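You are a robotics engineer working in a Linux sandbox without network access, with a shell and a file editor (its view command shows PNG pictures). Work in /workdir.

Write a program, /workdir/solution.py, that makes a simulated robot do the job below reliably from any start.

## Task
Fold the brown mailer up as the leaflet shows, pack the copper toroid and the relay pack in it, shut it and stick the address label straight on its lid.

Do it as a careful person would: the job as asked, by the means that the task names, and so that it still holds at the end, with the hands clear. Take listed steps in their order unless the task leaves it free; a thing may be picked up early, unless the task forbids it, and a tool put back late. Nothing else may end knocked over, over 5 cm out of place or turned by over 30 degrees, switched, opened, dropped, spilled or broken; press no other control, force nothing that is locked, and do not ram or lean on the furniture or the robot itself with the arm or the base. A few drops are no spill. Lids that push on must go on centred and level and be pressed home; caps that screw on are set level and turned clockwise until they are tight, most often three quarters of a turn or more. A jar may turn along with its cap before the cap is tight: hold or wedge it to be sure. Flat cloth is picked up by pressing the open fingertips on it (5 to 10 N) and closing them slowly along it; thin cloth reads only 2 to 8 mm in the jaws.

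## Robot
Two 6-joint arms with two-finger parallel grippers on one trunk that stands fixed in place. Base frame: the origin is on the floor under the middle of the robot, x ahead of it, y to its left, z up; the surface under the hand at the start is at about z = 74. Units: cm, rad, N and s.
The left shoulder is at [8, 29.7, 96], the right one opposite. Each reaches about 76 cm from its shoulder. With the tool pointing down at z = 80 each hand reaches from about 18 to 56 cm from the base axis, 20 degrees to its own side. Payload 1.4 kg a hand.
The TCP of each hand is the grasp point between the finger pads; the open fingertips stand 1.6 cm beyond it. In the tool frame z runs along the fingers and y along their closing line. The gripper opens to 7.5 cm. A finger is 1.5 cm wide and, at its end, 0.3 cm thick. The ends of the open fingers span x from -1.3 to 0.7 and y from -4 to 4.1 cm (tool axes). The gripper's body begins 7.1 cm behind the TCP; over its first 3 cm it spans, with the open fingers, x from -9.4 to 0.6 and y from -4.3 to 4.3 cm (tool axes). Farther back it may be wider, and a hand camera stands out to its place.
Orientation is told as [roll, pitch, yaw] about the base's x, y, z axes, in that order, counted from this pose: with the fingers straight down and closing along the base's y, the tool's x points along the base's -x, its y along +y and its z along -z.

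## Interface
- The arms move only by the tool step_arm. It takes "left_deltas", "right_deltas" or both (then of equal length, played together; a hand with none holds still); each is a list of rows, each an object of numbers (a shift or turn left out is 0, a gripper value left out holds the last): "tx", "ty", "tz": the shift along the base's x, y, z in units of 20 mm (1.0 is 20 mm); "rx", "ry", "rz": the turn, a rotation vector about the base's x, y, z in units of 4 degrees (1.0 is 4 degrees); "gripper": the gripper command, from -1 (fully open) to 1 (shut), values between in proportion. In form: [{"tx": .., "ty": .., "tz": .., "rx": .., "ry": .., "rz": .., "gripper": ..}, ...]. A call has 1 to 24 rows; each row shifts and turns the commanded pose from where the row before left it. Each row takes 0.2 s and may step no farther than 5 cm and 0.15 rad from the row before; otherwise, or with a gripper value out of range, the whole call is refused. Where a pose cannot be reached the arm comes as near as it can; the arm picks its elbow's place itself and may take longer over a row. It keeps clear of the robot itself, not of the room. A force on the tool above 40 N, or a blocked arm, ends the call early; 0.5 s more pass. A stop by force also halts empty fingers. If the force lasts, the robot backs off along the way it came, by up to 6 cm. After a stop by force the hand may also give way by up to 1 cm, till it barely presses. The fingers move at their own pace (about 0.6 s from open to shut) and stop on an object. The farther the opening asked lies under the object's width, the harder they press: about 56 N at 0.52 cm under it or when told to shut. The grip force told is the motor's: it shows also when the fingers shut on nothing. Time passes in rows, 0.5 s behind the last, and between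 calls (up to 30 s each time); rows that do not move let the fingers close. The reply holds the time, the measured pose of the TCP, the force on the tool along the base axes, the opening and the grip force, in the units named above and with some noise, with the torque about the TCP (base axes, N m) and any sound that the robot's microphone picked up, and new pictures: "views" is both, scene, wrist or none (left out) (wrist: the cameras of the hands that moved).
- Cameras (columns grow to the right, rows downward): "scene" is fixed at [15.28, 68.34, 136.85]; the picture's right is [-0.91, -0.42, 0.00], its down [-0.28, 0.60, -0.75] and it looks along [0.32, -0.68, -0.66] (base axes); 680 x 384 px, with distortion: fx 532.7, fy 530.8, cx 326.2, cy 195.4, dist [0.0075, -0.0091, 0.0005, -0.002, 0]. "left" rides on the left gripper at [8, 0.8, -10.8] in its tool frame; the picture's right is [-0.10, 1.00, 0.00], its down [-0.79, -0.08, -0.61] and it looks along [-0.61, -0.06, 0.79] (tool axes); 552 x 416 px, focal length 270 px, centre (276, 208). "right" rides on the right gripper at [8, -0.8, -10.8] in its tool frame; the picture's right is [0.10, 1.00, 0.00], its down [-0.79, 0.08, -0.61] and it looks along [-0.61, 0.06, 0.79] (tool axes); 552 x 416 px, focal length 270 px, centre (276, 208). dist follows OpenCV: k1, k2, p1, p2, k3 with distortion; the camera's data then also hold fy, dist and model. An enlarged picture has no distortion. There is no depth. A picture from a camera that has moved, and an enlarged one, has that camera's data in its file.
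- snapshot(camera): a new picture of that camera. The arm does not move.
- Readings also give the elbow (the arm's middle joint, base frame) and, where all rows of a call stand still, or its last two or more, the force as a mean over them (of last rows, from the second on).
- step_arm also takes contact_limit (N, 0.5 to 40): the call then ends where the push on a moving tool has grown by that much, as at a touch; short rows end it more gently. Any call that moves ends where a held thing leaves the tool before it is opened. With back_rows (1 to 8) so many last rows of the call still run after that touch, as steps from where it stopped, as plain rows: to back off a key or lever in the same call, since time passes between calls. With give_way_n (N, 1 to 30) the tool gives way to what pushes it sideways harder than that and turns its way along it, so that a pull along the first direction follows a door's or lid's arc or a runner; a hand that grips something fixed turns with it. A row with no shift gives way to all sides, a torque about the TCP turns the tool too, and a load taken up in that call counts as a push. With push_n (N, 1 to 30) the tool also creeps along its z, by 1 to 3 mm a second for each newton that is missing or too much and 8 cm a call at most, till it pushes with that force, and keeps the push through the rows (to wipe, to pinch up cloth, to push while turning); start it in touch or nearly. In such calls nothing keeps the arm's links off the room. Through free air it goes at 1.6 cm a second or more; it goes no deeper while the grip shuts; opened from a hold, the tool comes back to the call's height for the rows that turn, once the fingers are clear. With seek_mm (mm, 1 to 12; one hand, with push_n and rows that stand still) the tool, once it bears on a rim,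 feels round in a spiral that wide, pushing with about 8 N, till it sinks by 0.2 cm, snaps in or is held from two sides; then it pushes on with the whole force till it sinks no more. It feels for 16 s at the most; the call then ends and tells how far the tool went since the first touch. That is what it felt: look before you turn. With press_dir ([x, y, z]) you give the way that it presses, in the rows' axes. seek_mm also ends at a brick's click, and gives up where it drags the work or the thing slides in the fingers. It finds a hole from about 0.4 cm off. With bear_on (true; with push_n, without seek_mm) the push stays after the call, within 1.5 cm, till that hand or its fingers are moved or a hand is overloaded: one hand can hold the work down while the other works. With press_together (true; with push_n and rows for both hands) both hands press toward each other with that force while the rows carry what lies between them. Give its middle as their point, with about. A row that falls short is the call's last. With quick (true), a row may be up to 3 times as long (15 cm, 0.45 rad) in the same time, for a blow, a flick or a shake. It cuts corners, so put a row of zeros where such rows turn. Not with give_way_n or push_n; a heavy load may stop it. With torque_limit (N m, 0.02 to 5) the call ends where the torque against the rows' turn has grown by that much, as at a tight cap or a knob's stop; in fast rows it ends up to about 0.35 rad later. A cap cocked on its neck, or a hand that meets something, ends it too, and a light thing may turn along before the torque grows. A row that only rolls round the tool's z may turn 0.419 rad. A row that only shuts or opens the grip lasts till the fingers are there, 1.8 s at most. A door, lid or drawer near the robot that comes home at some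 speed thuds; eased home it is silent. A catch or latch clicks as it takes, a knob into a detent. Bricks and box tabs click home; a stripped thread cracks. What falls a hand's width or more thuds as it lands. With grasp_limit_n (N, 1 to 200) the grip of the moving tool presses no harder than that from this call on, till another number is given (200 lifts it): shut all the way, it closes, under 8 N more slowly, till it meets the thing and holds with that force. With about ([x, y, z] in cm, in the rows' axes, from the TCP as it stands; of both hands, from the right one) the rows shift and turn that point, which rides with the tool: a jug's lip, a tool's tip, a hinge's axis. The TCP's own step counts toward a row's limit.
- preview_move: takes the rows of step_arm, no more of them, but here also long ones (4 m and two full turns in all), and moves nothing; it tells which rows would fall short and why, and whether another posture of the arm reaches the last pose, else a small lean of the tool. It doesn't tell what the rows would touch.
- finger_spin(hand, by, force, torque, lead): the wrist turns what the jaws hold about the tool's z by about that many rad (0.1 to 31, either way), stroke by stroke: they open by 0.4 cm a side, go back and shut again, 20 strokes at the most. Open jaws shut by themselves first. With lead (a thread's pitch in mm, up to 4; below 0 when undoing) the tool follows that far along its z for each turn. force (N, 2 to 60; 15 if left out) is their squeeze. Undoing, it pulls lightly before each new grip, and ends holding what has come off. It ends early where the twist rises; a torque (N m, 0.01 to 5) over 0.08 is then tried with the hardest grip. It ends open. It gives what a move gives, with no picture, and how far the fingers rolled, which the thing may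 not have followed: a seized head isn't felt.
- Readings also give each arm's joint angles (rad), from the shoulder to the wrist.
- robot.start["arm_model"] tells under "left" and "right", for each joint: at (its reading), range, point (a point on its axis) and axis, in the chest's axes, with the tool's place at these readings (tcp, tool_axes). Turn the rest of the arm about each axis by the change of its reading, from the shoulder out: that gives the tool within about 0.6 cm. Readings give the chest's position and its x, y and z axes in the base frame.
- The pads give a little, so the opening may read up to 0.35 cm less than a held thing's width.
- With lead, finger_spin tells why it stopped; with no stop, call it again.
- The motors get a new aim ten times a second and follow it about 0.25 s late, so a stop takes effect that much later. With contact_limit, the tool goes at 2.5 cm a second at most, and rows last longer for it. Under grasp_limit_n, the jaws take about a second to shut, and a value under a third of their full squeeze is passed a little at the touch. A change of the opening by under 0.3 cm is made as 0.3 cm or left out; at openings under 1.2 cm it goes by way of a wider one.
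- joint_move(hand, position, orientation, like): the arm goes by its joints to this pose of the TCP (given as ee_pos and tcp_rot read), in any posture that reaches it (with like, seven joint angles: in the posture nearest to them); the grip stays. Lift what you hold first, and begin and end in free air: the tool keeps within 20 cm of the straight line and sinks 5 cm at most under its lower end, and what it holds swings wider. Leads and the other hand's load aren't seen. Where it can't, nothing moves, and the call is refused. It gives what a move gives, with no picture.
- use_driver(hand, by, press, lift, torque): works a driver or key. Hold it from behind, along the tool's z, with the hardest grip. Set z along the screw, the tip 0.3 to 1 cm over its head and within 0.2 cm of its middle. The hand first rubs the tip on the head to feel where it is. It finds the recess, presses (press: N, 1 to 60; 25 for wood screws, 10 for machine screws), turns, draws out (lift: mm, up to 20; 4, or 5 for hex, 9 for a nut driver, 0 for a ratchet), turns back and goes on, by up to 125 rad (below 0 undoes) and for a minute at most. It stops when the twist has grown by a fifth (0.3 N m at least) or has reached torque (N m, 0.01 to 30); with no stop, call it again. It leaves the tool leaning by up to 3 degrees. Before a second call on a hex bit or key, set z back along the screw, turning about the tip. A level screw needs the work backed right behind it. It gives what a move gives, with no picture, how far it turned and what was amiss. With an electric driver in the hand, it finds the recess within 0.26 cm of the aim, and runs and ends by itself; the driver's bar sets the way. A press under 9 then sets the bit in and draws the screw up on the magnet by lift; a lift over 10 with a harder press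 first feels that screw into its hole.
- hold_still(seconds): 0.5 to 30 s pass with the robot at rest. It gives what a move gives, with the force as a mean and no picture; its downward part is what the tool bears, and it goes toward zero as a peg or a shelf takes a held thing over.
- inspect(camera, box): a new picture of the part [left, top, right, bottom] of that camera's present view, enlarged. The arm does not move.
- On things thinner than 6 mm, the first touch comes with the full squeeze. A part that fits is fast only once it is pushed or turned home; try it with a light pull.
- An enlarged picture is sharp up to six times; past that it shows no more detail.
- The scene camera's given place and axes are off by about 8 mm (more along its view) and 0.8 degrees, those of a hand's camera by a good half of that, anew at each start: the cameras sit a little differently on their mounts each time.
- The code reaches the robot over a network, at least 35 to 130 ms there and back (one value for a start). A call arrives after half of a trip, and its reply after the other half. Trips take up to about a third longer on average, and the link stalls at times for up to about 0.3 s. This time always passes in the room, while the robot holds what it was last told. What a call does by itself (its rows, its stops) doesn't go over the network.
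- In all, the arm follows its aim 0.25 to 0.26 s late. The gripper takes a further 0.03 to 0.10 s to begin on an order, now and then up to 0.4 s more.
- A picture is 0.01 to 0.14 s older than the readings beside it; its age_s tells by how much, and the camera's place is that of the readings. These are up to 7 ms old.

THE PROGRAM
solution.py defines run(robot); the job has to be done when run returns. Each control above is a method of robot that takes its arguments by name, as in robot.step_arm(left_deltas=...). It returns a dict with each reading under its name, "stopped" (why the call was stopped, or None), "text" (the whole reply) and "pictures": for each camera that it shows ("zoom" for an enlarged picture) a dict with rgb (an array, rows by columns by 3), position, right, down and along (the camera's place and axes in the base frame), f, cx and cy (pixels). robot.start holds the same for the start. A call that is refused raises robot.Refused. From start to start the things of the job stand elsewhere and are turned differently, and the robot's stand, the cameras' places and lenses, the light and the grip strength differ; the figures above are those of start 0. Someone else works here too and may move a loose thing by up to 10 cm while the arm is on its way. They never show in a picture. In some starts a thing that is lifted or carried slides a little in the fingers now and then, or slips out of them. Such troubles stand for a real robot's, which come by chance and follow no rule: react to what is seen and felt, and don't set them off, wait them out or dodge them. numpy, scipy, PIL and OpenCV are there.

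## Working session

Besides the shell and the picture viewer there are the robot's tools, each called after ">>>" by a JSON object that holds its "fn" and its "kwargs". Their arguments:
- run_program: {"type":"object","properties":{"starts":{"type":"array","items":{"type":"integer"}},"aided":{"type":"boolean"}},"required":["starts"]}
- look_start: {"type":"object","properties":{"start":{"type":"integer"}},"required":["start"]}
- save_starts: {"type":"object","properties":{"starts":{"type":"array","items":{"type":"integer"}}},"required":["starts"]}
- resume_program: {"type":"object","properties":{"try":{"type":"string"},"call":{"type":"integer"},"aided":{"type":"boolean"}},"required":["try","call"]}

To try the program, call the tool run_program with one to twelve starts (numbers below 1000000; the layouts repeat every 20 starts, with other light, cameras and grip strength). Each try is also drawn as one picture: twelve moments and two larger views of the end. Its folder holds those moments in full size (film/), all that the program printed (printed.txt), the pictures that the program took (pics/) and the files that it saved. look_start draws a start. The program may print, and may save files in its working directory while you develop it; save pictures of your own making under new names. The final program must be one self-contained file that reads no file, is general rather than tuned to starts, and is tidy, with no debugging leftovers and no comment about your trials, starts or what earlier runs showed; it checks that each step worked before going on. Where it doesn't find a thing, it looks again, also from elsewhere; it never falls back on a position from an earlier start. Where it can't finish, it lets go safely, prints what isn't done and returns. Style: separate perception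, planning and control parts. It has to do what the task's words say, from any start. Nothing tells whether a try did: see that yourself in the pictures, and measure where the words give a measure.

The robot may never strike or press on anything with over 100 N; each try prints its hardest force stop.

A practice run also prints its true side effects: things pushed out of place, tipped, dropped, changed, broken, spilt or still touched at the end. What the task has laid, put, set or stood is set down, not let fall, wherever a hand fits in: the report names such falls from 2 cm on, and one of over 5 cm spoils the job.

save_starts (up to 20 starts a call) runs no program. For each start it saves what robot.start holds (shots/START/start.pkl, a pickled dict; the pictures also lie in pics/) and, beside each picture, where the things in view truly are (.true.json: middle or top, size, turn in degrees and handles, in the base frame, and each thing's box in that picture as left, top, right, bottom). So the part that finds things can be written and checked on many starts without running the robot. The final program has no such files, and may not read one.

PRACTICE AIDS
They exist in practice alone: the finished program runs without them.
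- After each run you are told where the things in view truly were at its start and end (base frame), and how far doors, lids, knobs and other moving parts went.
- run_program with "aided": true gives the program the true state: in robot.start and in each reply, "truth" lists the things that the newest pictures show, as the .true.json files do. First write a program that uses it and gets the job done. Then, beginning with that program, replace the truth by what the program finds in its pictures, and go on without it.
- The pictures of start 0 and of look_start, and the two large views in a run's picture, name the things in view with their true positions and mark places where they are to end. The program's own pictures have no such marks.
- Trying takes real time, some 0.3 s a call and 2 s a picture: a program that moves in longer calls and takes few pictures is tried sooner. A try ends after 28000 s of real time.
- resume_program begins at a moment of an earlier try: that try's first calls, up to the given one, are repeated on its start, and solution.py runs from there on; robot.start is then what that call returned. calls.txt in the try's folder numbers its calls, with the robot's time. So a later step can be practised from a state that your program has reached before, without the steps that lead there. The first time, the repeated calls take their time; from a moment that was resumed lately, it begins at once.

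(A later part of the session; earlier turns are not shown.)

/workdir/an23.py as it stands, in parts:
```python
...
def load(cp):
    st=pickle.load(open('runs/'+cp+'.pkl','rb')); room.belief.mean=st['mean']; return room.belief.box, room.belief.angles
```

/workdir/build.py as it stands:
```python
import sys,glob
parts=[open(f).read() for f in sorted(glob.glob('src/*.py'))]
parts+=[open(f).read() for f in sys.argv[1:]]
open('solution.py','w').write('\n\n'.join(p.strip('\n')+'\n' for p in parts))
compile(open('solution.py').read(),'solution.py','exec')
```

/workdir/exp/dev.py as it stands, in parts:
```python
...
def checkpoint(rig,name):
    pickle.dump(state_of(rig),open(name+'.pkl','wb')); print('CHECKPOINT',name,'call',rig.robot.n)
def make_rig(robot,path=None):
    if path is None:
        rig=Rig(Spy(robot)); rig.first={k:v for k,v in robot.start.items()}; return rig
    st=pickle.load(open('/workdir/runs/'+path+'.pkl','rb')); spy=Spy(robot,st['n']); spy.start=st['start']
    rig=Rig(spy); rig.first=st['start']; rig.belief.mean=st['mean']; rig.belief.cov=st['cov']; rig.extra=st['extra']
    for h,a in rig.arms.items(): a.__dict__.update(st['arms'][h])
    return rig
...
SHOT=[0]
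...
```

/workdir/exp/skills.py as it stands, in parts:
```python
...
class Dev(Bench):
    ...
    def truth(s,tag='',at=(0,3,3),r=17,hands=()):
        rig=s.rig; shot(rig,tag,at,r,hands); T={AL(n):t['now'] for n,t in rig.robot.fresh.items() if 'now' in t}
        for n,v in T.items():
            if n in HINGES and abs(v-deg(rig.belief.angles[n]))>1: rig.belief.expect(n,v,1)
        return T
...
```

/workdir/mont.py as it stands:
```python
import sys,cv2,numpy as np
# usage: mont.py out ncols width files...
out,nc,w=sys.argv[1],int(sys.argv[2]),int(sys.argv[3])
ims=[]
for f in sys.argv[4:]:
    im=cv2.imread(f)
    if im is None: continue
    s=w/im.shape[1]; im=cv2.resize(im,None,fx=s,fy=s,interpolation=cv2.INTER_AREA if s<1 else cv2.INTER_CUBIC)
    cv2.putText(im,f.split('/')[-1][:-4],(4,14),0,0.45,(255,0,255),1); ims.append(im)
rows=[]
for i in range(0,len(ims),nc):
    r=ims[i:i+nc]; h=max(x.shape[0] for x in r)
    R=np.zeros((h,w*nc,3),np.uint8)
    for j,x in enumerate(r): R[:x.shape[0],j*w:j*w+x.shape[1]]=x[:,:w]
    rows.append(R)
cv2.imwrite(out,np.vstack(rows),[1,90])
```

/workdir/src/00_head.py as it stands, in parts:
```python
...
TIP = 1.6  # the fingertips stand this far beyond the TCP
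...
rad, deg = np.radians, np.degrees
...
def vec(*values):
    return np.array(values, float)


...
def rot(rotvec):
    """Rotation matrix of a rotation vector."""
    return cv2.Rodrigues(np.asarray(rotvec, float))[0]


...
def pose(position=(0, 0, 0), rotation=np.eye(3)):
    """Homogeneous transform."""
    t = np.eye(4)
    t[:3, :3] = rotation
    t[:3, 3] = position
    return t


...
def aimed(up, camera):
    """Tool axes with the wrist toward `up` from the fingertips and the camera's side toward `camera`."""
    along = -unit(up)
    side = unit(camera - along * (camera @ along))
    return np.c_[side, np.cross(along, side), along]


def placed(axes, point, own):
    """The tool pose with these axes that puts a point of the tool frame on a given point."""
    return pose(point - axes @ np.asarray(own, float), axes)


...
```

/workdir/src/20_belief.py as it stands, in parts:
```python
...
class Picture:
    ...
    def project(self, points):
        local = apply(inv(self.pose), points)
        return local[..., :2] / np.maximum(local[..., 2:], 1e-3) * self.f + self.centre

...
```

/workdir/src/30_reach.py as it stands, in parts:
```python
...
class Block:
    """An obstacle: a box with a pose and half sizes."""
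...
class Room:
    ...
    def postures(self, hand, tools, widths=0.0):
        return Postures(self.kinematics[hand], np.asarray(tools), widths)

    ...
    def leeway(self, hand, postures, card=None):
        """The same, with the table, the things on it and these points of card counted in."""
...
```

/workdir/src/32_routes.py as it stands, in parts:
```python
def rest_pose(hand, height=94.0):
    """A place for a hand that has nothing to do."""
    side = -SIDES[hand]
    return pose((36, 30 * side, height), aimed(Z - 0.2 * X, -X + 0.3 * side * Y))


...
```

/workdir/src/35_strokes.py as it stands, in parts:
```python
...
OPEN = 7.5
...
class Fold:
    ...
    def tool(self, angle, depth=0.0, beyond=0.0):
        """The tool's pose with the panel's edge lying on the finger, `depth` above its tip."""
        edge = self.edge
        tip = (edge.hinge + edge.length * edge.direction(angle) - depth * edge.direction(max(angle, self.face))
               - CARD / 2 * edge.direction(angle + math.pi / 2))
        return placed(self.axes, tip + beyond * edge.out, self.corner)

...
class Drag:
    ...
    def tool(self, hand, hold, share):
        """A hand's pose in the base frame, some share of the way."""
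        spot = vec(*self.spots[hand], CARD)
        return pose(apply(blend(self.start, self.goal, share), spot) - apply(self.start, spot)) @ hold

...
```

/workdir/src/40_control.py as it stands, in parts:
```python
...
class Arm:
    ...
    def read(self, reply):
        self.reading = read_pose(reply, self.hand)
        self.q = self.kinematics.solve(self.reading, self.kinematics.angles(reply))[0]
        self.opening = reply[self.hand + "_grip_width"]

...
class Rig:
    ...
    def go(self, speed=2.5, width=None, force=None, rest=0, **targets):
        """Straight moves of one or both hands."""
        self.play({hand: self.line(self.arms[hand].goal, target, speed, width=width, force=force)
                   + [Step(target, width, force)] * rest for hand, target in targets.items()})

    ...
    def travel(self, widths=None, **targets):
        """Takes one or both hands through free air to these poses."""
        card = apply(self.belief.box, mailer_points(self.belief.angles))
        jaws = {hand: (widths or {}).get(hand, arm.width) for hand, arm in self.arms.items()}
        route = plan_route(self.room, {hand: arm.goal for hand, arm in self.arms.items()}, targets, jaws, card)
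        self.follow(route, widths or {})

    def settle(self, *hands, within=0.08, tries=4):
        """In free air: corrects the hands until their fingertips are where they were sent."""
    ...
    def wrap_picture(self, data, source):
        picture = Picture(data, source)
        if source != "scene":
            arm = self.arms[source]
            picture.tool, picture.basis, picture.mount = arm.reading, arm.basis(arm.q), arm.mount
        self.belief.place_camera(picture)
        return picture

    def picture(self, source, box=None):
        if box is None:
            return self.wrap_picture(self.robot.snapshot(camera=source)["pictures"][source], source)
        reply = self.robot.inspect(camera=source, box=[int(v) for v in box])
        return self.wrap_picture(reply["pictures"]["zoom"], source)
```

```bash
cd /workdir && cat src/50_folding.py
```

```text
# ---------------------------------------------------------------- control: working on the card


class Bench:
    """Both hands at work on the mailer."""

    def __init__(self, rig):
        self.rig, self.belief, self.room, self.arms = rig, rig.belief, rig.room, rig.arms
        self.holding = {}

    def play(self, frame, options=None, **paths):
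        self.rig.play({hand: [step.within(frame) for step in path] for hand, path in paths.items()}, **options or {})

    def nudged(self, shift, turn):
        """Notes that the mailer may have slid by so many cm and degrees."""
        self.belief.loosen("box", [shift, shift, 0, 0, 0, rad(turn)])

    def look(self, *hands):
        for hand in hands:
            self.belief.hand_moved(hand)
        return fit_mailer(self.belief, [self.rig.picture(hand) for hand in hands], (20, 12, 8, 5, 3, 3))

    def choose(self, ways, name):
        frame = self.belief.box
        card = standing_card(frame, [self.belief.angles], family(name))
        plan = next((way for way in ways if way.fits(self.room, frame, card)), None)
        if plan is None:
            raise Trouble(f"no room to fold the {name}")
        return plan

    def drag(self, goal):
        """Slides the blank to a new place."""
        start, card = self.belief.box, standing_card(np.eye(4), [self.belief.angles])
        plan = next((way for way in drags(start, goal, self.belief.angles) if way.fits(self.room, card)), None)
        if plan is None:
            raise Trouble("no room to slide the mailer")
        at = lambda hand, share: plan.tool(hand, plan.holds[hand], share)
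        self.rig.travel(dict.fromkeys(HANDS, 0), **{hand: raised(plan.holds[hand], 1.5) for hand in HANDS})
        ways = {hand: at(hand, 1)[:3, 3] - at(hand, 0)[:3, 3] for hand in HANDS}
        count = math.ceil(max(np.linalg.norm(way) for way in ways.values()) / 0.9)
        pulls = {hand: 3 * way / max(np.linalg.norm(way), 1) - Z * plan.PRESS for hand, way in ways.items()}
        self.rig.play({hand: touch_down(plan.holds[hand], plan.PRESS) + [
            Step(at(hand, (i + 1) / count), force=pulls[hand]) for i in range(count)] for hand in HANDS})
        lags = lambda: {hand: (apply(at(hand, 1), [0, 0, TIP]) - self.tip(hand, np.eye(4))) * [1, 1, 0] for hand in HANDS}
        pulls = {hand: pulls[hand] + 2 * lag for hand, lag in lags().items()}
        self.rig.play({hand: [Step(at(hand, 1), force=pulls[hand])] * 2 for hand in HANDS})
        lag = np.mean(list(lags().values()), 0)
        self.let_go(*HANDS)
        self.belief.mean[self.belief.part["box"][[0, 1, 5]]] = [*(goal[:2, 3] - lag[:2]), math.atan2(goal[1, 0], goal[0, 0])]
        self.nudged(0.6, 3)
        self.look(*HANDS)

    def carry(self, goal):
        """Slides the mailer to a new place by its front wall."""
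        start, angles = self.belief.box, self.belief.angles
        ways = [Carry(hand, grip, start, goal) for hand in HANDS for grip in front_grips(hand, angles)]
        plan = next((way for way in ways if way.fits(self.room, angles)), None)
        if plan is None:
            raise Trouble("no room to slide the mailer")
        hand, grip = plan.hand, plan.grip
        self.take_hold(hand, grip, **{OTHER[hand]: rest_pose(OTHER[hand])})
        start = self.holding[hand][0]
        count = math.ceil(max(np.array(gap(start, goal)) / [1.2, 0.05]))
        self.rig.play({hand: [Step(blend(start, goal, (i + 1) / count) @ grip.tool) for i in range(count)]})
        self.rig.settle(hand, within=0.2, tries=2)
        self.belief.mean[self.belief.part["box"][[0, 1, 5]]] = [*goal[:2, 3], math.atan2(goal[1, 0], goal[0, 0])]
        self.holding[hand] = (goal, grip)
        self.release(hand)
        self.nudged(0.5, 3)
        self.look(hand)

    def tip(self, hand, frame, own=(0, 0, TIP)):
        """Where a point of the tool is, in the mailer's frame."""
        return apply(inv(frame) @ self.arms[hand].tool, own)

    def stand_on(self, plan, frame, start, at):
        """Touches down gently; returns the press to ask for so that the force read comes to the plan's."""
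        gentle = plan.PRESS - 7
        self.play(frame, **{plan.hand: touch_down(start, gentle, at)})
        return float(np.clip(plan.PRESS + gentle - self.rig.reply[plan.hand + "_wrist_force"][2], gentle, plan.PRESS + 2))

    def catch_edge(self, plan, frame):
        """Levels the two fingertips by trial until shutting them catches a flat edge; returns the tool's pose."""
        hand, tilt = plan.hand, rad(-0.7)
        self.rig.go(speed=1, **{hand: frame @ raised(plan.start(0, tilt), 0.7)})
        self.rig.settle(hand, within=0.06)
        press = self.stand_on(plan, frame, plan.start(0, tilt), plan.middle)
        opened = self.tip(hand, frame)
        for _ in range(8):
            step = lambda width: Step(plan.start(0, tilt), width, -Z * press, plan.middle)
            self.play(frame, dict(grasp_limit_n=13), **{hand: [step(6.0)] * 5})
            drift = (self.tip(hand, frame) - opened) @ plan.edge.out
            print('   tilt %.1f w %.2f f %.1f drift %.2f' % (deg(tilt), self.arms[hand].opening, self.rig.reply[hand + '_finger_force'], drift), self.rig.reply[hand + '_wrist_force'],
                  self.tip(hand, frame, plan.catching)[2].round(2), self.tip(hand, frame, plan.standing)[2].round(2))
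            if self.arms[hand].opening > 6.55:
                break
            tilt += rad(0.6 if drift > 0 else -0.9)
            self.play(frame, **{hand: [step(OPEN)] * 2})
        return plan.start(0, tilt), press

    def pinch(self, plan):
        """Raises a panel's edge with one hand."""
        hand, name, other = plan.hand, plan.edge.name, OTHER[plan.hand]
        self.rig.travel({hand: OPEN}, **{hand: self.belief.box @ raised(plan.start(0), 3.5), other: rest_pose(other)})
        self.look(hand)
        frame, angle = self.belief.box, max(slope(self.belief.angles, name), 0)
        rolls = np.linspace(0, plan.roll, math.ceil(plan.roll / rad(2.5)) + 1)
        if angle < rad(4):
            start, press = self.catch_edge(plan, frame)
            path = plan.rolling(start, rolls[1:], press + 2)
        else:
            start = plan.start(angle, rad(0.7))
            self.rig.go(speed=1, **{hand: frame @ raised(start, 0.7)})
            press = self.stand_on(plan, frame, start, plan.standing)
            path = plan.rolling(start, [0, 0, 0], press) + plan.rolling(start, rolls, press + 2)
        self.play(frame, dict(grasp_limit_n=13), **{hand: path})
        self.note("rolled", plan, frame)
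        self.open_pinch(hand, frame, path[-1])
        self.belief.expect(name, deg(self.belief.angles[name]) + 8, 8)
        self.look(hand)

    def fold_over(self, plan, end, dwell=0):
        """Pushes a raised panel over to an angle, so that its crease takes a set."""
        hand, holder, edge, frame = plan.hand, OTHER[plan.hand], plan.edge, self.belief.box
        start = self.belief.angles[edge.name]
        depth = min(plan.DEPTH, edge.length * math.sin(start) - 0.4)
        self.rig.travel(dict.fromkeys(HANDS, 0), **{hand: frame @ plan.tool(start, -1.5, 1.0), holder: frame @ plan.hold.approach})
        path = [Step(plan.tool(start, depth * k, beyond)) for k, beyond in ((0, 0.9), (1, 0.9), (1, 0.7), (1, 0.4), (1, 0.1))]
        path += [Step(plan.tool(start, depth), force=-edge.out * push) for push in (1.5, 3)]
        self.play(frame, **{hand: path, holder: plan.hold.taking()})
        self.holding[holder] = (frame, plan.hold)
        angles = np.r_[np.arange(deg(start) + 5, 55, 5), np.arange(max(60, deg(start) + 5), end, 9), end]
        extra = 0.0
        for part in np.split(angles, np.searchsorted(angles, [65, 100, 130])):
            path = [Step(plan.tool(rad(a), depth), force=edge.direction(rad(a + 90)) * edge.moment / (edge.length - depth)
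                         - edge.out * (np.interp(a, [30, 70], [3, 0]) + extra * math.sin(rad(a))) - Z * np.interp(a, [140, 175], [0, 5]))
                    for a in part]
            if path:
                self.play(frame, **{hand: path})
                lag = self.tip(hand, frame, plan.corner) - apply(path[-1].target, plan.corner)
                extra += 1.5 * (lag @ edge.out) * (part[-1] > 80)
                print('   at', part[-1], 'lag', lag @ edge.out, lag[2], {AB(AL(n)): v for n, v in peek(self.rig, edge.hinge, 12).items() if abs(v) > 1.5})
        if dwell:
            self.rig.robot.hold_still(seconds=dwell)
        self.note("folded", plan, frame)
        path = [Step(plan.tool(rad(a), depth)) for a in np.arange(end - 14, 75, -14)]
        self.play(frame, **{hand: path + [Step(pose(edge.out * 0.5 * k + Z * 0.9 * k) @ path[-1].target) for k in (1, 2, 3)]})
        self.nudged(0.2, 1)
        self.belief.expect(edge.name, 0.56 * end, 7)

    def take_hold(self, holder, hold, widths=None, **goals):
        """Brings the holding hand to its hold, unless it is there already; the other hand goes to its goal."""
        widths = dict(widths or {})
        there = holder in self.holding and gap(self.holding[holder][1].tool, hold.tool)[0] < 0.1
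        self.release(*goals, *[] if there else [holder])
        if not there:
            widths[holder], goals[holder] = hold.width, self.belief.box @ hold.approach
        if goals:
            self.rig.travel(widths, **goals)
        if not there:
            self.rig.settle(holder, within=0.15, tries=2)
            self.look(holder)
            self.play(self.belief.box, **{holder: hold.taking()})
            self.holding[holder] = (self.belief.box, hold)
            self.nudged(0.2, 1.5)
            if hold.touched == ("front",):
                self.belief.expect("front", 89, 2)
        if OTHER[holder] in goals:
            self.rig.settle(OTHER[holder], within=0.25, tries=2)
            self.look(OTHER[holder])

    def release(self, *hands):
        """Takes these hands off the mailer, if they hold it."""
        held = {hand: self.holding.pop(hand) for hand in hands if hand in self.holding}
        for part in (lambda hold: hold.loosening(), lambda hold: hold.leaving()):
            paths = {hand: [step.within(frame) for step in part(hold)] for hand, (frame, hold) in held.items() if part(hold)}
            if paths:
                self.rig.play(paths)

    def reach_in(self, plan):
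        first = plan.stages[0]
        self.play(self.belief.box, **{plan.hand: [Step(plan.drawn_back(first, share)) for share in (0.75, 0.5, 0.3, 0.15, 0, 0)]})

    def push(self, plan, dwell=0):
        first = plan.stages[0]
        self.take_hold(OTHER[plan.hand], plan.hold, {plan.hand: first.width}, **{plan.hand: self.belief.box @ plan.drawn_back(first)})
        self.reach_in(plan)
        self.sweep(plan)
        self.come_back(plan, dwell)

    def swing(self, plan, dwell):
        """Creases a panel by gripping it and turning it about its hinge."""
        hand, (first, gripped) = plan.hand, plan.stages[:2]
        self.take_hold(OTHER[hand], plan.hold, {hand: first.width}, **{hand: self.belief.box @ plan.drawn_back(first)})
        self.reach_in(plan)
        self.play(self.belief.box, **{hand: [plan.step(gripped)] * 4})
        print("openings", [arm.opening for arm in self.arms.values()])
        if self.arms[hand].opening < 0.1:
            raise Trouble(f"the fingers missed the {plan.panel}")
        self.note("gripped", plan, None)
        self.sweep(plan, 1, feedback=False)
        self.come_back(plan, dwell)
        self.release(OTHER[hand])
        self.nudged(0.5, 2)

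    def roll(self, side):
        """Raises a side wall, rolls its strip over the ears and presses the tab home."""
        plan, holder, s = self.choose(roll_pushes(side, self.belief.angles), side + " outer"), OTHER[side], SIDES[side]
        axes = plan.stages[0].axes
        under = lambda out, height=0.0: placed(axes, vec(s * (19.2 + out), -2.6, 0.9 + height), tip_corner(axes, -Z))
        self.take_hold(holder, plan.hold, {side: 0}, **{side: self.belief.box @ under(3.5, 2)})
        frame, grip = self.belief.box, self.holding[holder][1]
        own = lambda steps: [step.within(inv(frame) @ self.holding[holder][0]) for step in steps]
        self.play(frame, **{holder: own(grip.lifting((3, 7, 11, 15, 19, 19))),
                            side: [Step(under(3.5, height)) for height in (1.5, 1, 0.6, 0.3, 0.1, 0)]})
        self.rig.settle(*HANDS, within=0.15, tries=2)
        self.play(frame, **{side: [Step(under(out)) for out in (2.6, 1.7, 0.8, 0)]})
        self.note("under", plan, frame)
        self.play(frame, **{holder: own(grip.lifting((15, 11, 7, 3, 0)) + [Step(grip.tool, force=grip.force)]),
                            side: [plan.step(stage) for stage in plan.between(*plan.stages[:2], 0.7)]})
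        self.sweep(plan, 1, feedback=False)
        self.seat_tab(side, frame, plan.stages[-1].axes)
        self.release(holder)
        self.nudged(0.4, 1.5)
        for name in (" outer", " top", " inner", " front ear", " back ear"):
            self.belief.expect(side + name, 89.5, 1)
        self.belief.expect("front", 88, 3)

    def seat_tab(self, side, frame, axes):
        """Squeezes a rolled wall and strokes it downward until its tab clicks."""
        astride, clicks = lambda z: placed(axes, vec(SIDES[side] * 8.4, 0, z), (0, 0, TIP)), self.rig.clicks
        self.play(frame, **{side: [Step(astride(1.6), 1.7)] * 2 + [Step(astride(1.9), 0)] * 4})
        for squeeze in (6, 7.5, 5):
            self.play(frame, dict(grasp_limit_n=squeeze), **{side: [Step(astride(1.9), 0)] * 6})
            print("light", self.arms[side].opening, self.rig.reply[side + "_finger_force"], self.tip(side, frame))
            self.play(frame, **{side: [Step(astride(z), 0, -Z * squeeze * k) for z, k in ((1.6, 0.3), (1.3, 0.6), (1, 0.9), (0.7, 1.2), (0.7, 1.2))]})
            print("stroked", self.arms[side].opening, self.rig.reply[side + "_finger_force"], self.tip(side, frame), self.rig.clicks - clicks, self.rig.reply[side + "_wrist_force"])
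            self.play(frame, dict(grasp_limit_n=200), **{side: [Step(astride(1.2), 0)] + [Step(astride(1.2), 1.6)] * 3})
            if self.rig.clicks > clicks:
                break
            self.play(frame, **{side: [Step(astride(1.9), 1.6)] * 2 + [Step(astride(1.9), 0)] * 4})
        self.play(frame, **{side: [Step(astride(1.4) @ pose(-Z * back), 3) for back in (0, 1, 3, 5, 7)]})
        if self.rig.clicks == clicks:
            raise Trouble(f"the {side} wall's tab did not click")

    def track(self, hand, frame, steps, more):
        """Plays steps that push, then pushes harder while the fingertip trails; returns the force that it has added."""
        last = steps[-1]
        for _ in range(3):
            self.play(frame, **{hand: [Step(step.target, step.width, step.force + more, step.at) for step in steps]})
            lag = apply(last.target, last.at) - self.tip(hand, frame, last.at)
            print("     track", lag, more)
            if np.linalg.norm(lag) < 0.4:
                break
            more, steps = more + 1.2 * lag, [last]
        return more

    def shut(self):
        """Leads the creased tuck in behind the front wall and presses the lid down."""
        plan = self.choose(shuttings(self.belief.angles), "tuck")
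        hand, holder = plan.hand, OTHER[plan.hand]
        self.take_hold(holder, plan.hold, {hand: plan.WIDE}, **{hand: self.belief.box @ plan.approach})
        frame = self.belief.box
        self.play(frame, **{hand: plan.bending})
        self.note("wedged", plan, frame)
        self.play(frame, **{hand: plan.leaning})
        self.note("leaned", plan, frame)
        self.release(holder)
        self.play(frame, **{hand: plan.leading})
        self.note("led", plan, frame)
        self.play(frame, **{hand: plan.pressing})
        self.note("pressed", plan, frame)
        self.rig.robot.hold_still(seconds=30)
        self.let_go(hand, height=6)

    def get_under_lid(self, pinch, push):
        """One hand lifts the flat back wall a little by its ear, and the other slips a finger under the tuck."""
        self.rig.travel({pinch.hand: OPEN, push.hand: 0}, **{pinch.hand: self.belief.box @ raised(pinch.start(0), 3.5),
                                                             push.hand: self.belief.box @ push.drawn_back(push.stages[0])})
        self.look(*HANDS)
        frame = self.belief.box
        start, press = self.catch_edge(pinch, frame)
        path = pinch.rolling(start, rad([0, 2, 4, 6, 8]), press + 2)
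        self.play(frame, dict(grasp_limit_n=13), **{pinch.hand: path})
        self.reach_in(push)
        held = self.arms[pinch.hand].opening > 6.3
        self.note("under", push, frame)
        self.open_pinch(pinch.hand, frame, path[-1])
        return held

    def open_pinch(self, hand, frame, last):
        self.play(frame, dict(grasp_limit_n=200), **{hand: [Step(last.target, OPEN, last.force * k, last.at) for k in (1, 1, 0.5, 0)]
                                                     + [Step(raised(last.target, z)) for z in (0.5, 1.5, 3)]})
        self.nudged(0.4, 2)

    def act(self, plan, stages, more=np.zeros(3), then=()):
        """Takes the working hand through these stages of a push, and the holding hand along if it has to tilt the mailer."""
        paths = {plan.hand: [step.within(self.belief.box) for step in [plan.step(stage, more) for stage in stages] + list(then)]}
        if "tilt" in stages[0].angles:
            frame, grip = self.holding[OTHER[plan.hand]]
            paths[OTHER[plan.hand]] = [step.within(frame) for step in grip.lifting([stage.angles["tilt"] for stage in stages])]
        self.rig.play(paths)

    def sweep(self, plan, first=0, feedback=True):
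        """Carries out a push from one of its stages on; the holding hand stays down."""
        hand, frame = plan.hand, self.belief.box
        more = np.zeros(3)
        for a, b in zip(plan.stages[first:], plan.stages[first + 1:]):
            stages = plan.between(a, b)
            for _ in range(1 + plan.CORRECTIONS):
                self.act(plan, stages, more)
                lag = apply(plan.step(b).target, plan.tip(b)) - self.tip(hand, frame, plan.tip(b))
                more, stages = more + plan.GAIN * feedback * lag, [b]
                more *= min(1.0, 5 / (np.linalg.norm(more) + 1e-9))
                if (abs(lag @ plan.normal(b)) < 0.45 and np.linalg.norm(lag) < 0.8) or not feedback:
                    break
            print('   at', [round(a) for a in b.angles.values()], 'lag', lag, 'more', more, {AB(AL(n)): round(v) for n, v in peek(self.rig, (0, 3, 6), 16).items() if AL(n) in list(b.angles) + ['back', 'lid']})

    def come_back(self, plan, dwell):
        """Lets the crease take its set, and follows the panel back."""
        hand, frame = plan.hand, self.belief.box
        if dwell:
            self.rig.robot.hold_still(seconds=dwell)
        self.note("pushed", plan, frame)
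        stages = plan.stages[-1:] + plan.returns
        self.act(plan, [stage for a, b in zip(stages, stages[1:]) for stage in plan.between(a, b, 2.0)])
        self.play(frame, **{hand: [Step(plan.drawn_back(stages[-1], share)) for share in (0, 0.2, 0.5, 1)]})
        self.nudged(0.2, 1)
        for name, angle in stages[-1].angles.items():
            if name in HINGES and abs(rad(angle) - self.belief.angles[name]) > rad(3):
                self.belief.expect(name, angle, 8)

    def let_go(self, *hands, height=3):
        goals = {hand: self.arms[hand].goal for hand in hands}
        self.rig.play({hand: [Step(goal, force=-Z * press) for press in (5, 0)] + [Step(raised(goal, z)) for z in (0.5, 1.5, height)]
                       for hand, goal in goals.items()})

    def crease(self, name, end, dwell=0):
        for _ in range(5):
            if self.belief.angles[name] > rad(16):
                break
            self.pinch(self.choose(pinches(name), name))
        else:
            raise Trouble(f"the {name} did not come up")
        plan = self.choose(folds(name), name)
        self.fold_over(plan, end, dwell)
        self.release(OTHER[plan.hand])
        self.look(*HANDS)

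    def note(self, *_):
        pass
```

```bash
cd /workdir && cat > exp/e63.py <<'E'
def run(robot):
    rig=make_rig(robot,'108_start14/shut'); b=Dev(rig)
    L=rig.robot.truth['address label']; print(L); c=np.array(L['centre'])
    rig.room.things['feeder']=Block(pose((c[0]+5.4,c[1]-1.9,77.75),rot(Z*rad(-19))),(6,6,3.8))
    rig.travel({'right':OPEN},left=rest_pose('left'),right=placed(aimed(Z-X,-X),c+vec(-7,0,7),(0,0,TIP)))
    p=rig.picture('right'); cv2.imwrite('a1.png',p.rgb[...,::-1]); u=p.project(c); 
    q=rig.picture('right',[u[0]-100,u[1]-75,u[0]+100,u[1]+75]); cv2.imwrite('a2.png',q.rgb[...,::-1])
    rig.travel(right=placed(aimed(0.15*Z-X,Z),c+vec(-12,2,-1),(0,0,TIP)))
    p=rig.picture('right'); cv2.imwrite('a3.png',p.rgb[...,::-1]); u=p.project(c); 
    q=rig.picture('right',[u[0]-100,u[1]-75,u[0]+100,u[1]+75]); cv2.imwrite('a4.png',q.rgb[...,::-1])
    print(rig.robot.fresh.get('address label'))
    sc=rig.picture('scene'); u=sc.project(c); q=rig.picture('scene',[u[0]-56,u[1]-32,u[0]+56,u[1]+32]); cv2.imwrite('a5.png',q.rgb[...,::-1])
E
python3 build.py exp/dev.py exp/skills.py exp/e63.py; python3 - <<'E'
import json
print(json.dumps([t for t in json.load(open('/workdir/shots/14/pics/000_scene.true.json')) if 'mailer' not in t['name']] if isinstance(json.load(open('/workdir/shots/14/pics/000_scene.true.json')),list) else json.load(open('/workdir/shots/14/pics/000_scene.true.json')))[:1500])
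E
```

```text
{"time_s": 0.0, "things": [{"name": "brown mailer", "centre": [38.2, 2.4, 74.1], "size": [17.6, 9.1, 0.3], "yaw": -85.0, "tilt": 0, "foot_top_z": [74.0, 74.3], "box": [324, 226, 362, 262]}, {"name": "copper toroid", "centre": [48.5, 26.3, 74.8], "size": [4.6, 4.6, 1.7], "yaw": 20.0, "tilt": 0, "foot_top_z": [74.0, 75.7], "box": [279, 276, 295, 291]}, {"name": "brown mailer inside", "top": [38.6, 2.4, 74.3], "size": [13.2, 6.4], "yaw": -85.0}, {"name": "relay pack", "centre": [32.5, 27.2, 74.8], "size": [6.6, 4.2, 1.7], "yaw": -124.0, "tilt": 0, "foot_top_z": [74.0, 75.7], "box": [326, 285, 354, 308]}, {"name": "address label", "centre": [57.9, -29.0, 81.6], "size": [8.0, 5.2, 0.0], "yaw": -109.0, "tilt": 0, "foot_top_z": [81.5, 81.6], "box": [303, 165, 315, 174]}, {"name": "brown mailer left wall top", "centre": [36.9, 17.1, 74.1], "moves": "turns", "axis": [1.0, 0.09, 0.0], "pivot": [37.0, 16.8, 74.1], "now": -0.0, "shut_open": [90.0, 0.0], "box": [320, 269, 349, 275]}, {"name": "brown mailer left inner wall", "centre": [36.7, 20.1, 74.1], "handles": [[36.5, 22.1, 74.1]], "moves": "turns", "axis": [1.0, 0.09, 0.0], "pivot": [36.9, 17.4, 74.1], "now": -0.0, "shut_open": [90.0, 0.0], "box": [317, 271, 349, 287]}, {"name": "brown mailer left outer wall", "centre": [37.2, 14.0, 74.1], "moves": "turns", "axis": [1.0, 0.09, 0.0], "pivot": [37.5, 11.2, 74.1], "now": -0.0, "shut_open": [90.0, 0.0], "box": [319, 258, 353, 274]}, {"name": "brown mailer right front ear", "centre": [32.
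```

>>> {"fn": "resume_program", "kwargs": {"try": "108_start14", "call": 416, "aided": true}}

```text
start 14: the program crashed; ended at 753 s after 3 calls; force stops 0; side effects: none; picture: runs/109_start14/film.png
truly, at the start (base frame, cm): brown mailer middle [38.2, 2.4, 74.1], turned -85.0 degrees; copper toroid middle [48.5, 26.3, 74.8], turned 20.0 degrees; brown mailer inside top [38.6, 2.4, 74.3], turned -85.0 degrees; relay pack middle [32.5, 27.2, 74.8], turned -124.0 degrees; address label middle [57.9, -29.0, 81.6], turned -109.0 degrees; brown mailer left wall top middle [36.9, 17.1, 74.1], turned to -0.0 degrees (shut 90.0, open 0.0); brown mailer left inner wall middle [36.7, 20.1, 74.1], turned to -0.0 degrees (shut 90.0, open 0.0); brown mailer left outer wall middle [37.2, 14.0, 74.1], turned to -0.0 degrees (shut 90.0, open 0.0); brown mailer right front ear middle [32.0, -8.7, 74.1], turned to -0.0 degrees (shut 90.0, open 0.0); brown mailer left front ear middle [30.2, 12.1, 74.1], turned to -0.0 degrees (shut 90.0, open 0.0); brown mailer front wall middle [31.0, 1.7, 74.1], turned to 0.0 degrees (shut 90.0, open 0.0); brown mailer left back ear middle [44.5, 13.4, 74.1], turned to 0.0 degrees (shut 90.0, open 0.0); brown mailer right outer wall middle [39.3, -9.2, 74.1], turned to -0.0 degrees (shut 90.0, open 0.0); brown mailer right wall top middle [39.5, -12.4, 74.1], turned to -0.0 degrees (shut 90.0, open 0.0); brown mailer right inner wall middle [39.8, -15.4, 74.1], turned to -0.0 degrees (shut 90.0, open 0.0); brown mailer left lid wing middle [51.8, 13.3, 74.1], turned to 0.0 degrees (shut 90.0, open 0.0)
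truly, at the end (base frame, cm): brown mailer middle [39.1, -3.4, 74.1], turned -98.0 degrees; copper toroid middle [48.5, 26.3, 74.8], turned 20.0 degrees; brown mailer inside top [39.5, -3.5, 74.3], turned -98.0 degrees; relay pack middle [32.5, 27.2, 74.8], turned -124.0 degrees; address label middle [57.9, -29.0, 81.6], turned -109.0 degrees; label feeder middle [63.3, -30.9, 77.7], turned -109.0 degrees; brown mailer right wall top middle [37.9, -11.9, 79.8], turned to 80.7 degrees (shut 90.0, open 0.0); brown mailer right lid wing middle [38.2, -11.1, 77.5], turned to 88.9 degrees (shut 90.0, open 0.0); brown mailer right inner wall middle [38.0, -11.5, 77.1], turned to 98.4 degrees (shut 90.0, open 0.0); brown mailer right front ear middle [35.3, -11.5, 76.8], turned to 89.4 degrees (shut 90.0, open 0.0); brown mailer left wall top middle [40.2, 5.0, 79.8], turned to 82.1 degrees (shut 90.0, open 0.0); brown mailer back wall middle [43.5, -4.0, 77.0], turned to 91.4 degrees (shut 90.0, open 0.0); brown mailer lid middle [39.1, -3.4, 79.5], turned to 91.5 degrees (shut 90.0, open 0.0); brown mailer left outer wall middle [40.2, 5.4, 77.0], turned to 89.5 degrees (shut 90.0, open 0.0); brown mailer left inner wall middle [40.1, 4.7, 77.1], turned to 97.1 degrees (shut 90.0, open 0.0); brown mailer left lid wing middle [40.2, 4.2, 77.5], turned to 88.9 degrees (shut 90.0, open 0.0)
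truly, parts that move: brown mailer left wall top turns from 90 (shut) to 0 (open) degrees: -0 at the start, -0 to 82.1 on the way, 82.1 at the end; brown mailer left inner wall turns from 90 (shut) to 0 (open) degrees: -0 at the start, -0 to 97.1 on the way, 97.1 at the end; brown mailer left outer wall turns from 90 (shut) to 0 (open) degrees: -0 at the start, -0 to 89.5 on the way, 89.5 at the end; brown mailer right front ear turns from 90 (shut) to 0 (open) degrees: -0 at the start, -0 to 89.4 on the way, 89.4 at the end; brown mailer left front ear turns from 90 (shut) to 0 (open) degrees: -0 at the start, -0 to -0 on the way, -0 at the end; brown mailer front wall turns from 90 (shut) to 0 (open) degrees: 0 at the start, 0 to 89.6 on the way, 89.1 at the end; brown mailer left back ear turns from 90 (shut) to 0 (open) degrees: 0 at the start, 0 to 0 on the way, 0 at the end; brown mailer right outer wall turns from 90 (shut) to 0 (open) degrees: -0 at the start, -0 to 89.6 on the way, 89.6 at the end
{'name': 'address label', 'centre': [57.9, -29.0, 81.6], 'size': [8.0, 5.2, 0.0], 'yaw': -109.0, 'tilt': 0, 'foot_top_z': [81.5, 81.6]}
Traceback (most recent call last):
  File "solution.py", line 1985, in run
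    rig.travel(right=placed(aimed(0.15*Z-X,Z),c+vec(-12,2,-1),(0,0,TIP)))
    ~~~~~~~~~~^^^^^^^^^^^^^^^^^^^^^^^^^^^^^^^^^^^^^^^^^^^^^^^^^^^^^^^^^^^
  File "solution.py", line 1480, in travel
    self.follow(route, widths or {})
    ~~~~~~~~~~~^^^^^^^^^^^^^^^^^^^^^
  File "solution.py", line 1473, in follow
    self.play({hand: paths[hand] for hand in moved})
    ~~~~~~~~~^^^^^^^^^^^^^^^^^^^^^^^^^^^^^^^^^^^^^^^
  File "solution.py", line 1451, in play
    played = self.send({hand: self.arms[hand].rows([path[min(i, len(path) - 1)] for i in part])
                              ~~~~~~~~~~~~~~~~~~~~^^^^^^^^^^^^^^^^^^^^^^^^^^^^^^^^^^^^^^^^^^^^^
  File "solution.py", line 1387, in rows
    raise Trouble(f"out of the {self.hand} arm's reach")
<run_path>.Trouble: out of the right arm's reach
```

```bash
cd /workdir && python3 mont.py v/a.jpg 2 640 runs/109_start14/a1.png runs/109_start14/a2.png; ls runs/109_start14 start0/pics
```

```text
runs/109_start14:
a1.png
a2.png
calls.txt
film
film.png
log.txt
pics
printed.txt
solution.py

start0/pics:
000_left.json
000_left.png
000_right.json
000_right.png
000_scene.json
000_scene.png
```

View /workdir/v/a.jpg

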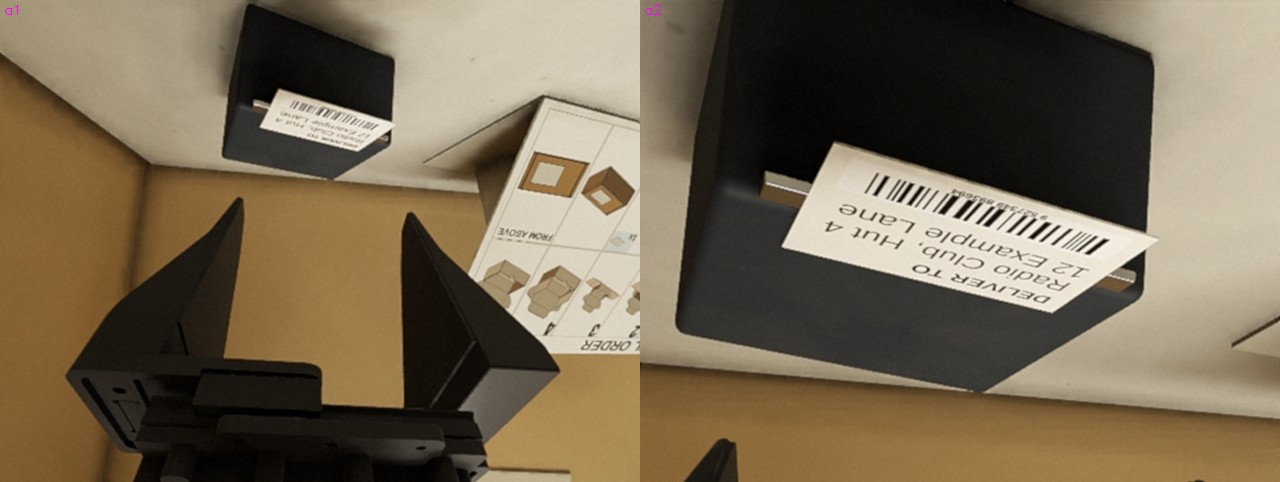

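```bash
cd /workdir && python3 - <<'E'
import cv2,json,numpy as np
im=cv2.imread('runs/109_start14/a2.png'); print(im.shape)
h,w=im.shape[:2]; c=im[int(h*.24):int(h*.7),int(w*.15):int(w*.87)]; c=cv2.rotate(c,cv2.ROTATE_180); cv2.imwrite('v/a.jpg',cv2.resize(c,(1200,int(1200*c.shape[0]/c.shape[1])),interpolation=cv2.INTER_CUBIC))
import glob
for s in range(20):
    T={}
    for f in glob.glob(f'shots/{s}/pics/*.true.json'):
        for t in json.load(open(f))['things']: T[t['name']]=t
    g=lambda n:(T[n]['centre'][:2],T[n]['yaw']) if n in T else None
    L=T.get('address label'); 
    print(s,'label',g('address label'),'r=%.0f az=%.0f'%(np.hypot(L['centre'][0]-6,L['centre'][1]+30),np.degrees(np.arctan2(L['centre'][1]+30,L['centre'][0]-6))) if L else '','tor',g('copper toroid')[0] if g('copper toroid') else None,'rel',g('relay pack'),'box',g('brown mailer'))
E
```

```text
(416, 552, 3)
0 label ([40.0, -22.6], -54.0) r=35 az=12 tor [30.2, 29.4] rel ([48.2, 26.7], -68.0) box ([30.8, 9.6], -117.0)
1 label ([36.9, -48.6], -89.0) r=36 az=-31 tor [37.2, 8.5] rel ([46.8, 29.0], 97.0) box ([36.0, -9.8], 124.0)
2 label ([26.8, -36.8], -93.0) r=22 az=-18 tor [28.5, 27.8] rel ([51.6, 34.6], 172.0) box ([45.6, 7.0], 89.0)
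3 label ([42.9, -42.1], -123.0) r=39 az=-18 tor [49.9, 7.8] rel ([60.4, 19.8], -178.0) box ([33.1, -7.2], -93.0)
4 label ([45.9, -28.7], -71.0) r=40 az=2 tor [41.0, 26.6] rel ([39.5, 42.8], -5.0) box ([28.0, 1.7], -69.0)
5 label ([47.5, -33.1], -98.0) r=42 az=-4 tor [46.2, 35.8] rel ([58.9, 34.9], 101.0) box ([42.9, 6.6], -85.0)
6 label ([59.3, -41.1], -88.0) r=54 az=-12 tor [39.6, 15.6] rel ([51.1, 12.3], -7.0) box ([40.5, -18.6], -122.0)
7 label ([40.9, -35.9], -113.0) r=35 az=-10 tor [31.6, 25.6] rel ([42.2, 24.0], -156.0) box ([36.9, -14.9], 33.0)
8 label ([44.9, -31.8], -81.0) r=39 az=-3 tor [38.3, 25.6] rel ([59.7, 42.0], 77.0) box ([38.1, -0.1], -115.0)
9 label ([42.4, -36.0], -95.0) r=37 az=-9 tor [36.2, 23.3] rel ([35.5, 34.2], 17.0) box ([26.3, -1.3], -97.0)
10 label ([42.7, -47.8], -89.0) r=41 az=-26 tor [48.3, 11.3] rel ([24.9, 3.9], 35.0) box ([25.5, -16.6], -122.0)
11 label ([43.9, -39.9], -58.0) r=39 az=-15 tor [52.8, 14.5] rel ([43.4, 32.5], -103.0) box ([21.6, 0.2], -94.0)
12 label ([32.5, -43.5], -109.0) r=30 az=-27 tor [41.9, 17.2] rel ([50.2, 12.8], 21.0) box ([23.6, -9.1], -89.0)
13 label ([43.1, -32.5], -77.0) r=37 az=-4 tor [36.2, 21.5] rel ([49.9, 8.3], 79.0) box ([27.1, -6.3], -87.0)
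14 label ([57.9, -29.0], -109.0) r=52 az=1 tor [48.5, 26.3] rel ([32.5, 27.2], -124.0) box ([38.2, 2.4], -85.0)
15 label ([54.0, -36.1], -58.0) r=48 az=-7 tor [55.3, 6.2] rel ([46.5, 23.6], 26.0) box ([34.5, -11.0], -91.0)
16 label ([26.5, -45.5], -69.0) r=26 az=-37 tor [50.1, 19.9] rel ([45.8, 32.9], 64.0) box ([23.1, -3.7], -99.0)
17 label ([38.1, -37.2], -107.0) r=33 az=-13 tor [60.8, 12.6] rel ([38.3, 34.7], -48.0) box ([32.1, 3.0], -99.0)
18 label ([59.8, -31.3], -67.0) r=54 az=-1 tor [66.2, 42.3] rel ([69.3, 26.1], -130.0) box ([43.3, 4.7], -78.0)
19 label ([34.3, -40.2], -53.0) r=30 az=-20 tor [32.9, 25.7] rel ([41.0, 26.3], -147.0) box ([30.3, -0.6], -69.0)
```

View /workdir/v/a.jpg

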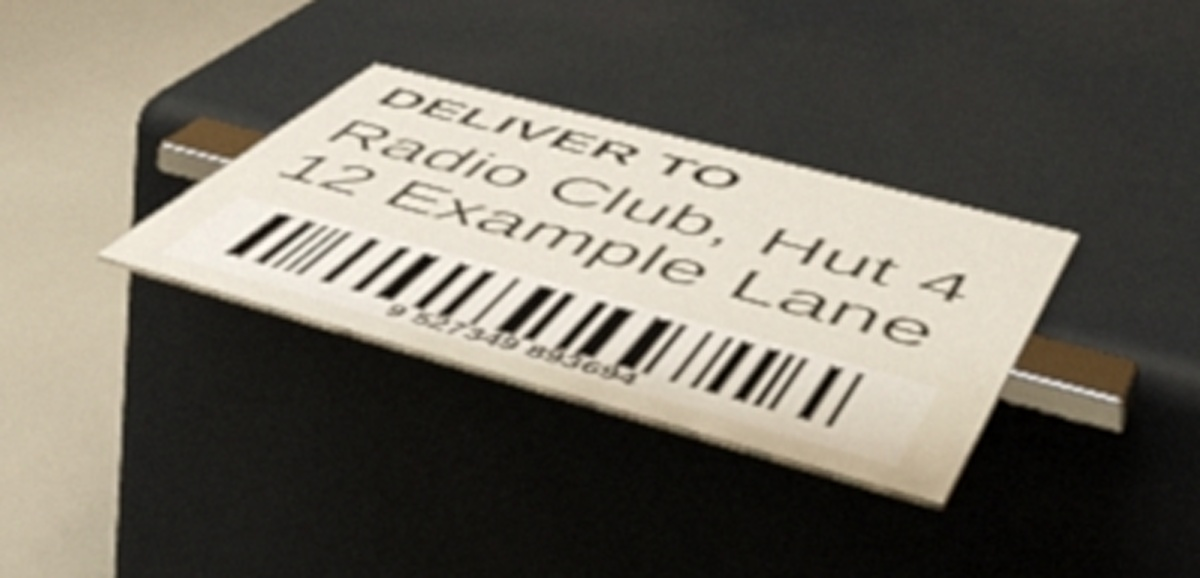

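```bash
cd /workdir && cat an7.py && cat > an24.py <<'E'
exec(open('an7.py').read())
import json,glob
LAY={}
for s in range(20):
    T={}
    for f in glob.glob(f'shots/{s}/pics/*.true.json'):
        for t in json.load(open(f))['things']: T[t['name']]=t
    LAY[s]=T
def lab(s):
    L=LAY[s]['address label']; return pose(L['centre'],rot(Z*rad(L['yaw'])))
if __name__=='__main__':
  for s in range(20):
    F=lab(s); room.things={'f':Block(F@pose((0,5.7,-3.8)),(6,5.9,3.75))}
    out=[]
    for az,spot in ((0,(0,-1.6)),(45,(3,-1.7)),(-45,(-3,-1.7)),(80,(3,-1.7)),(-80,(-3,-1.7))):
        r=''
        for cam in (1,-1):
            best=None
            for p in range(5,75,5):
                up=rot(Z*rad(az))@vec(0,-math.cos(rad(p)),math.sin(rad(p))); side=rot(Z*rad(az))@X*cam
                t=F@placed(aimed(up,side),vec(*spot,0),(0,0,TIP))
                if room.leeway('right',room.postures('right',[t,t@pose(-4*Z)],2.0)).min()>0.3: best=p;break
            r+='%3s'%(best or '-')
        out.append('%d:%s'%(az,r))
    print(s,' | '.join(out))
E
python3 an24.py
```

```text
import pickle,glob,time,sys
for f in sorted(glob.glob('src/*.py')): exec(open(f).read())
np.set_printoptions(precision=1,suppress=True,linewidth=200)
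st=pickle.load(open('shots/14/start.pkl','rb')); room=Room({h:Kinematics(st,h) for h in HANDS},Belief())
def test(opts,up,yaws=(-130,-110,-90),xs=range(26,42,3),ys=range(-16,17,4)):
    pts=mailer_points({n:rad(90) for n in up}); pts=pts[pts[:,2]>.5]
    for x in xs:
        row=''
        for yaw in yaws:
          for y in ys:
            F=pose((x,y,74),rot(Z*rad(yaw))); ch='.'
            for k,c in enumerate(opts):
                if c.fits(room,F,apply(F,pts)): ch=str(k); break
            row+='%3s'%ch
          row+='  |'
        print(x,row)
if __name__=='__main__':
  up=[]
  for n in ('tuck','right wing','left wing','front'):
    print(n,'pinch'); test(pinches(n),up); print(n,'fold'); test(folds(n),up); up.append(n)
tuck pinch
26   1  1  1  1  1  1  1  0  0  |  1  1  1  1  1  1  0  0  0  |  1  1  1  1  2  0  0  0  0  |
29   1  1  1  1  1  1  1  0  0  |  1  1  1  1  1  3  5  0  0  |  1  1  1  3  4  2  0  0  0  |
32   1  1  1  1  1  1  1  3  0  |  1  1  1  1  3  5  .  .  0  |  1  3  5  .  .  .  4  2  0  |
35   1  1  1  1  1  1  3  5  5  |  1  1  3  5  5  .  .  .  .  |  .  .  .  .  .  .  .  .  .  |
38   1  1  1  1  3  3  5  .  .  |  5  5  .  .  .  .  .  .  .  |  .  .  .  .  .  .  .  .  .  |
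41   3  3  3  5  5  5  .  .  .  |  .  .  .  .  .  .  .  .  .  |  .  .  .  .  .  .  .  .  .  |
tuck fold
26   1  1  1  1  1  1  1  1  0  |  1  1  1  1  1  1  1  0  0  |  3  3  3  3  2  2  2  2  2  |
29   1  1  1  1  1  1  1  1  1  |  1  1  1  1  1  1  3  3  5  |  3  3  3  5 10  4  2  2  2  |
32   1  1  1  1  1  1  1  1  1  |  1  1  1  1  3  3  5  5  8  |  5 11 11 11 10 10 10 10  4  |
35   1  1  1  1  1  1  1  3  3  |  3  3  3  3  5  5 11 16 16  | 11 11 17 17 16 16 16 10 10  |
38   .  1  1  1  1  3  3  3  5  |  9  9  9  9 11 11 17  .  .  | 17 17 17  .  .  . 16 16 16  |
41   .  .  3  3  3  3  5  5  5  |  . 13 15 15 17 17  .  .  .  |  .  .  .  .  .  .  .  .  .  |
right wing pinchTraceback (most recent call last):
  File "/workdir/an24.py", line 1, in <module>
    exec(open('an7.py').read())
    ~~~~^^^^^^^^^^^^^^^^^^^^^^^
  File "<string>", line 20, in <module>
  File "<string>", line 12, in test
TypeError: 'NoneType' object is not iterable
```

```bash
cd /workdir && head -4 an7.py > an0.py && sed -i "s/an7.py/an0.py/" an24.py && python3 an24.py
```

```text
0 0: 40 20 | 45:  - 15 | -45: 25 40 | 80:  - 55 | -80: 50  -
1 0:  - 20 | 45:  - 25 | -45: 25 40 | 80:  - 65 | -80: 50  -
2 0:  - 60 | 45:  - 35 | -45: 70  - | 80: 35 50 | -80: 50  -
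3 0: 20 30 | 45:  - 15 | -45: 10  - | 80:  - 50 | -80: 55  -
4 0: 25 20 | 45:  - 10 | -45: 15  - | 80:  - 60 | -80: 50  -
5 0: 25 25 | 45:  -  5 | -45:  5  - | 80:  - 50 | -80: 50  -
6 0: 15 10 | 45:  -  5 | -45:  5 10 | 80:  -  - | -80:  -  -
7 0: 25 40 | 45:  - 15 | -45: 10  - | 80:  - 50 | -80: 50  -
8 0: 30 25 | 45:  -  5 | -45: 10  - | 80:  - 50 | -80: 50  -
9 0: 35 30 | 45:  -  5 | -45:  5  - | 80:  - 50 | -80: 50  -
10 0: 25 15 | 45:  - 25 | -45: 20 25 | 80:  - 70 | -80: 50  -
11 0:  -  5 | 45:  - 55 | -45: 35 35 | 80:  -  - | -80: 50  -
12 0: 50 45 | 45:  - 35 | -45: 25  - | 80:  - 50 | -80: 50 10
13 0: 35 20 | 45:  - 10 | -45: 15  - | 80:  - 50 | -80: 50  -
14 0: 10 15 | 45: 15 10 | -45:  -  - | 80:  - 50 | -80:  -  -
15 0: 10  5 | 45:  -  - | -45: 20 20 | 80:  -  - | -80: 50 10
16 0:  - 35 | 45:  - 45 | -45: 65 60 | 80: 55 60 | -80: 55  -
17 0: 40 45 | 45:  - 25 | -45:  5  - | 80:  - 50 | -80: 50  -
18 0: 15  5 | 45:  -  - | -45: 10 15 | 80:  -  - | -80: 50  -
19 0:  - 30 | 45:  - 50 | -45: 55 45 | 80: 60 65 | -80: 50 55
```

```bash
cd /workdir && cat >> exp/skills.py <<'E'
def zoom(rig,src,c,r,name):
    p=rig.wrap_picture(rig.first['pictures'][src],src) if src=='scene' else None
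    if p is None:
        p=rig.wrap_picture(rig.first['pictures'][src],src); p.pose=rig.arms[src].tool@rig.arms[src].mount
    u=p.project(np.array(c,float)); w=r*p.f/np.linalg.norm(c-p.pose[:3,3]); S=p.size; a=S[1]/S[0]
    u=np.clip(u,[w,w*a],S-[w,w*a])
    q=rig.picture(src,[max(0,u[0]-w),max(0,u[1]-w*a),min(S[0],u[0]+w),min(S[1],u[1]+w*a)]); SHOT[0]+=1
    im=q.rgb[...,::-1]
    if src!='scene' and q.pose[2,1]>0: im=cv2.rotate(im,cv2.ROTATE_180)
    cv2.imwrite('z%02d_%s.png'%(SHOT[0],name),im); return q
E
cat > exp/e63.py <<'E'
def run(robot):
    rig=make_rig(robot,'108_start14/shut'); b=Dev(rig)
    L=rig.robot.truth['address label']; c=np.array(L['centre']); F=pose(c,rot(Z*rad(L['yaw'])))
    rig.room.things['feeder']=Block(F@pose((0,5.7,-3.8)),(6,5.9,3.75))
    p=rad(25); ax=aimed(vec(0,-math.cos(p),math.sin(p)),X)
    at=lambda v,z=0:F@placed(ax,vec(0,v,z),(0,0,TIP))
    def rep(tag):
        tip=b.tip('right',np.eye(4))
        zoom(rig,'left',tip,8,tag); t=rig.robot.fresh.get('address label'); zoom(rig,'right',tip,6,tag+'_r'); t=rig.robot.fresh.get('address label',t)
        print(tag,b.tip('right',F),rig.arms['right'].opening,rig.reply['right_wrist_force'],t)
    rig.travel({'right':2.4},left=placed(aimed(Y+0.8*Z-0.5*X,Z),vec(50,-8,88),(0,0,TIP)),right=at(-1.7)@pose(-3*Z))
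    rig.settle('right'); rep('before')
    rig.go(speed=0.8,right=at(-1.7)); rig.settle('right'); rep('in')
    rig.go(width=0,rest=3,right=at(-1.7)); rep('shut')
    rig.go(speed=0.5,right=at(-2.2,1.5)); rep('up1')
    rig.go(speed=0.5,right=at(-3,3.5)); rep('up2')
    rig.go(speed=0.5,right=at(-6,5)); rep('up3')
    checkpoint(rig,'peeled')
E
python3 build.py exp/dev.py exp/skills.py exp/e63.py
```

```text
(no output)
```

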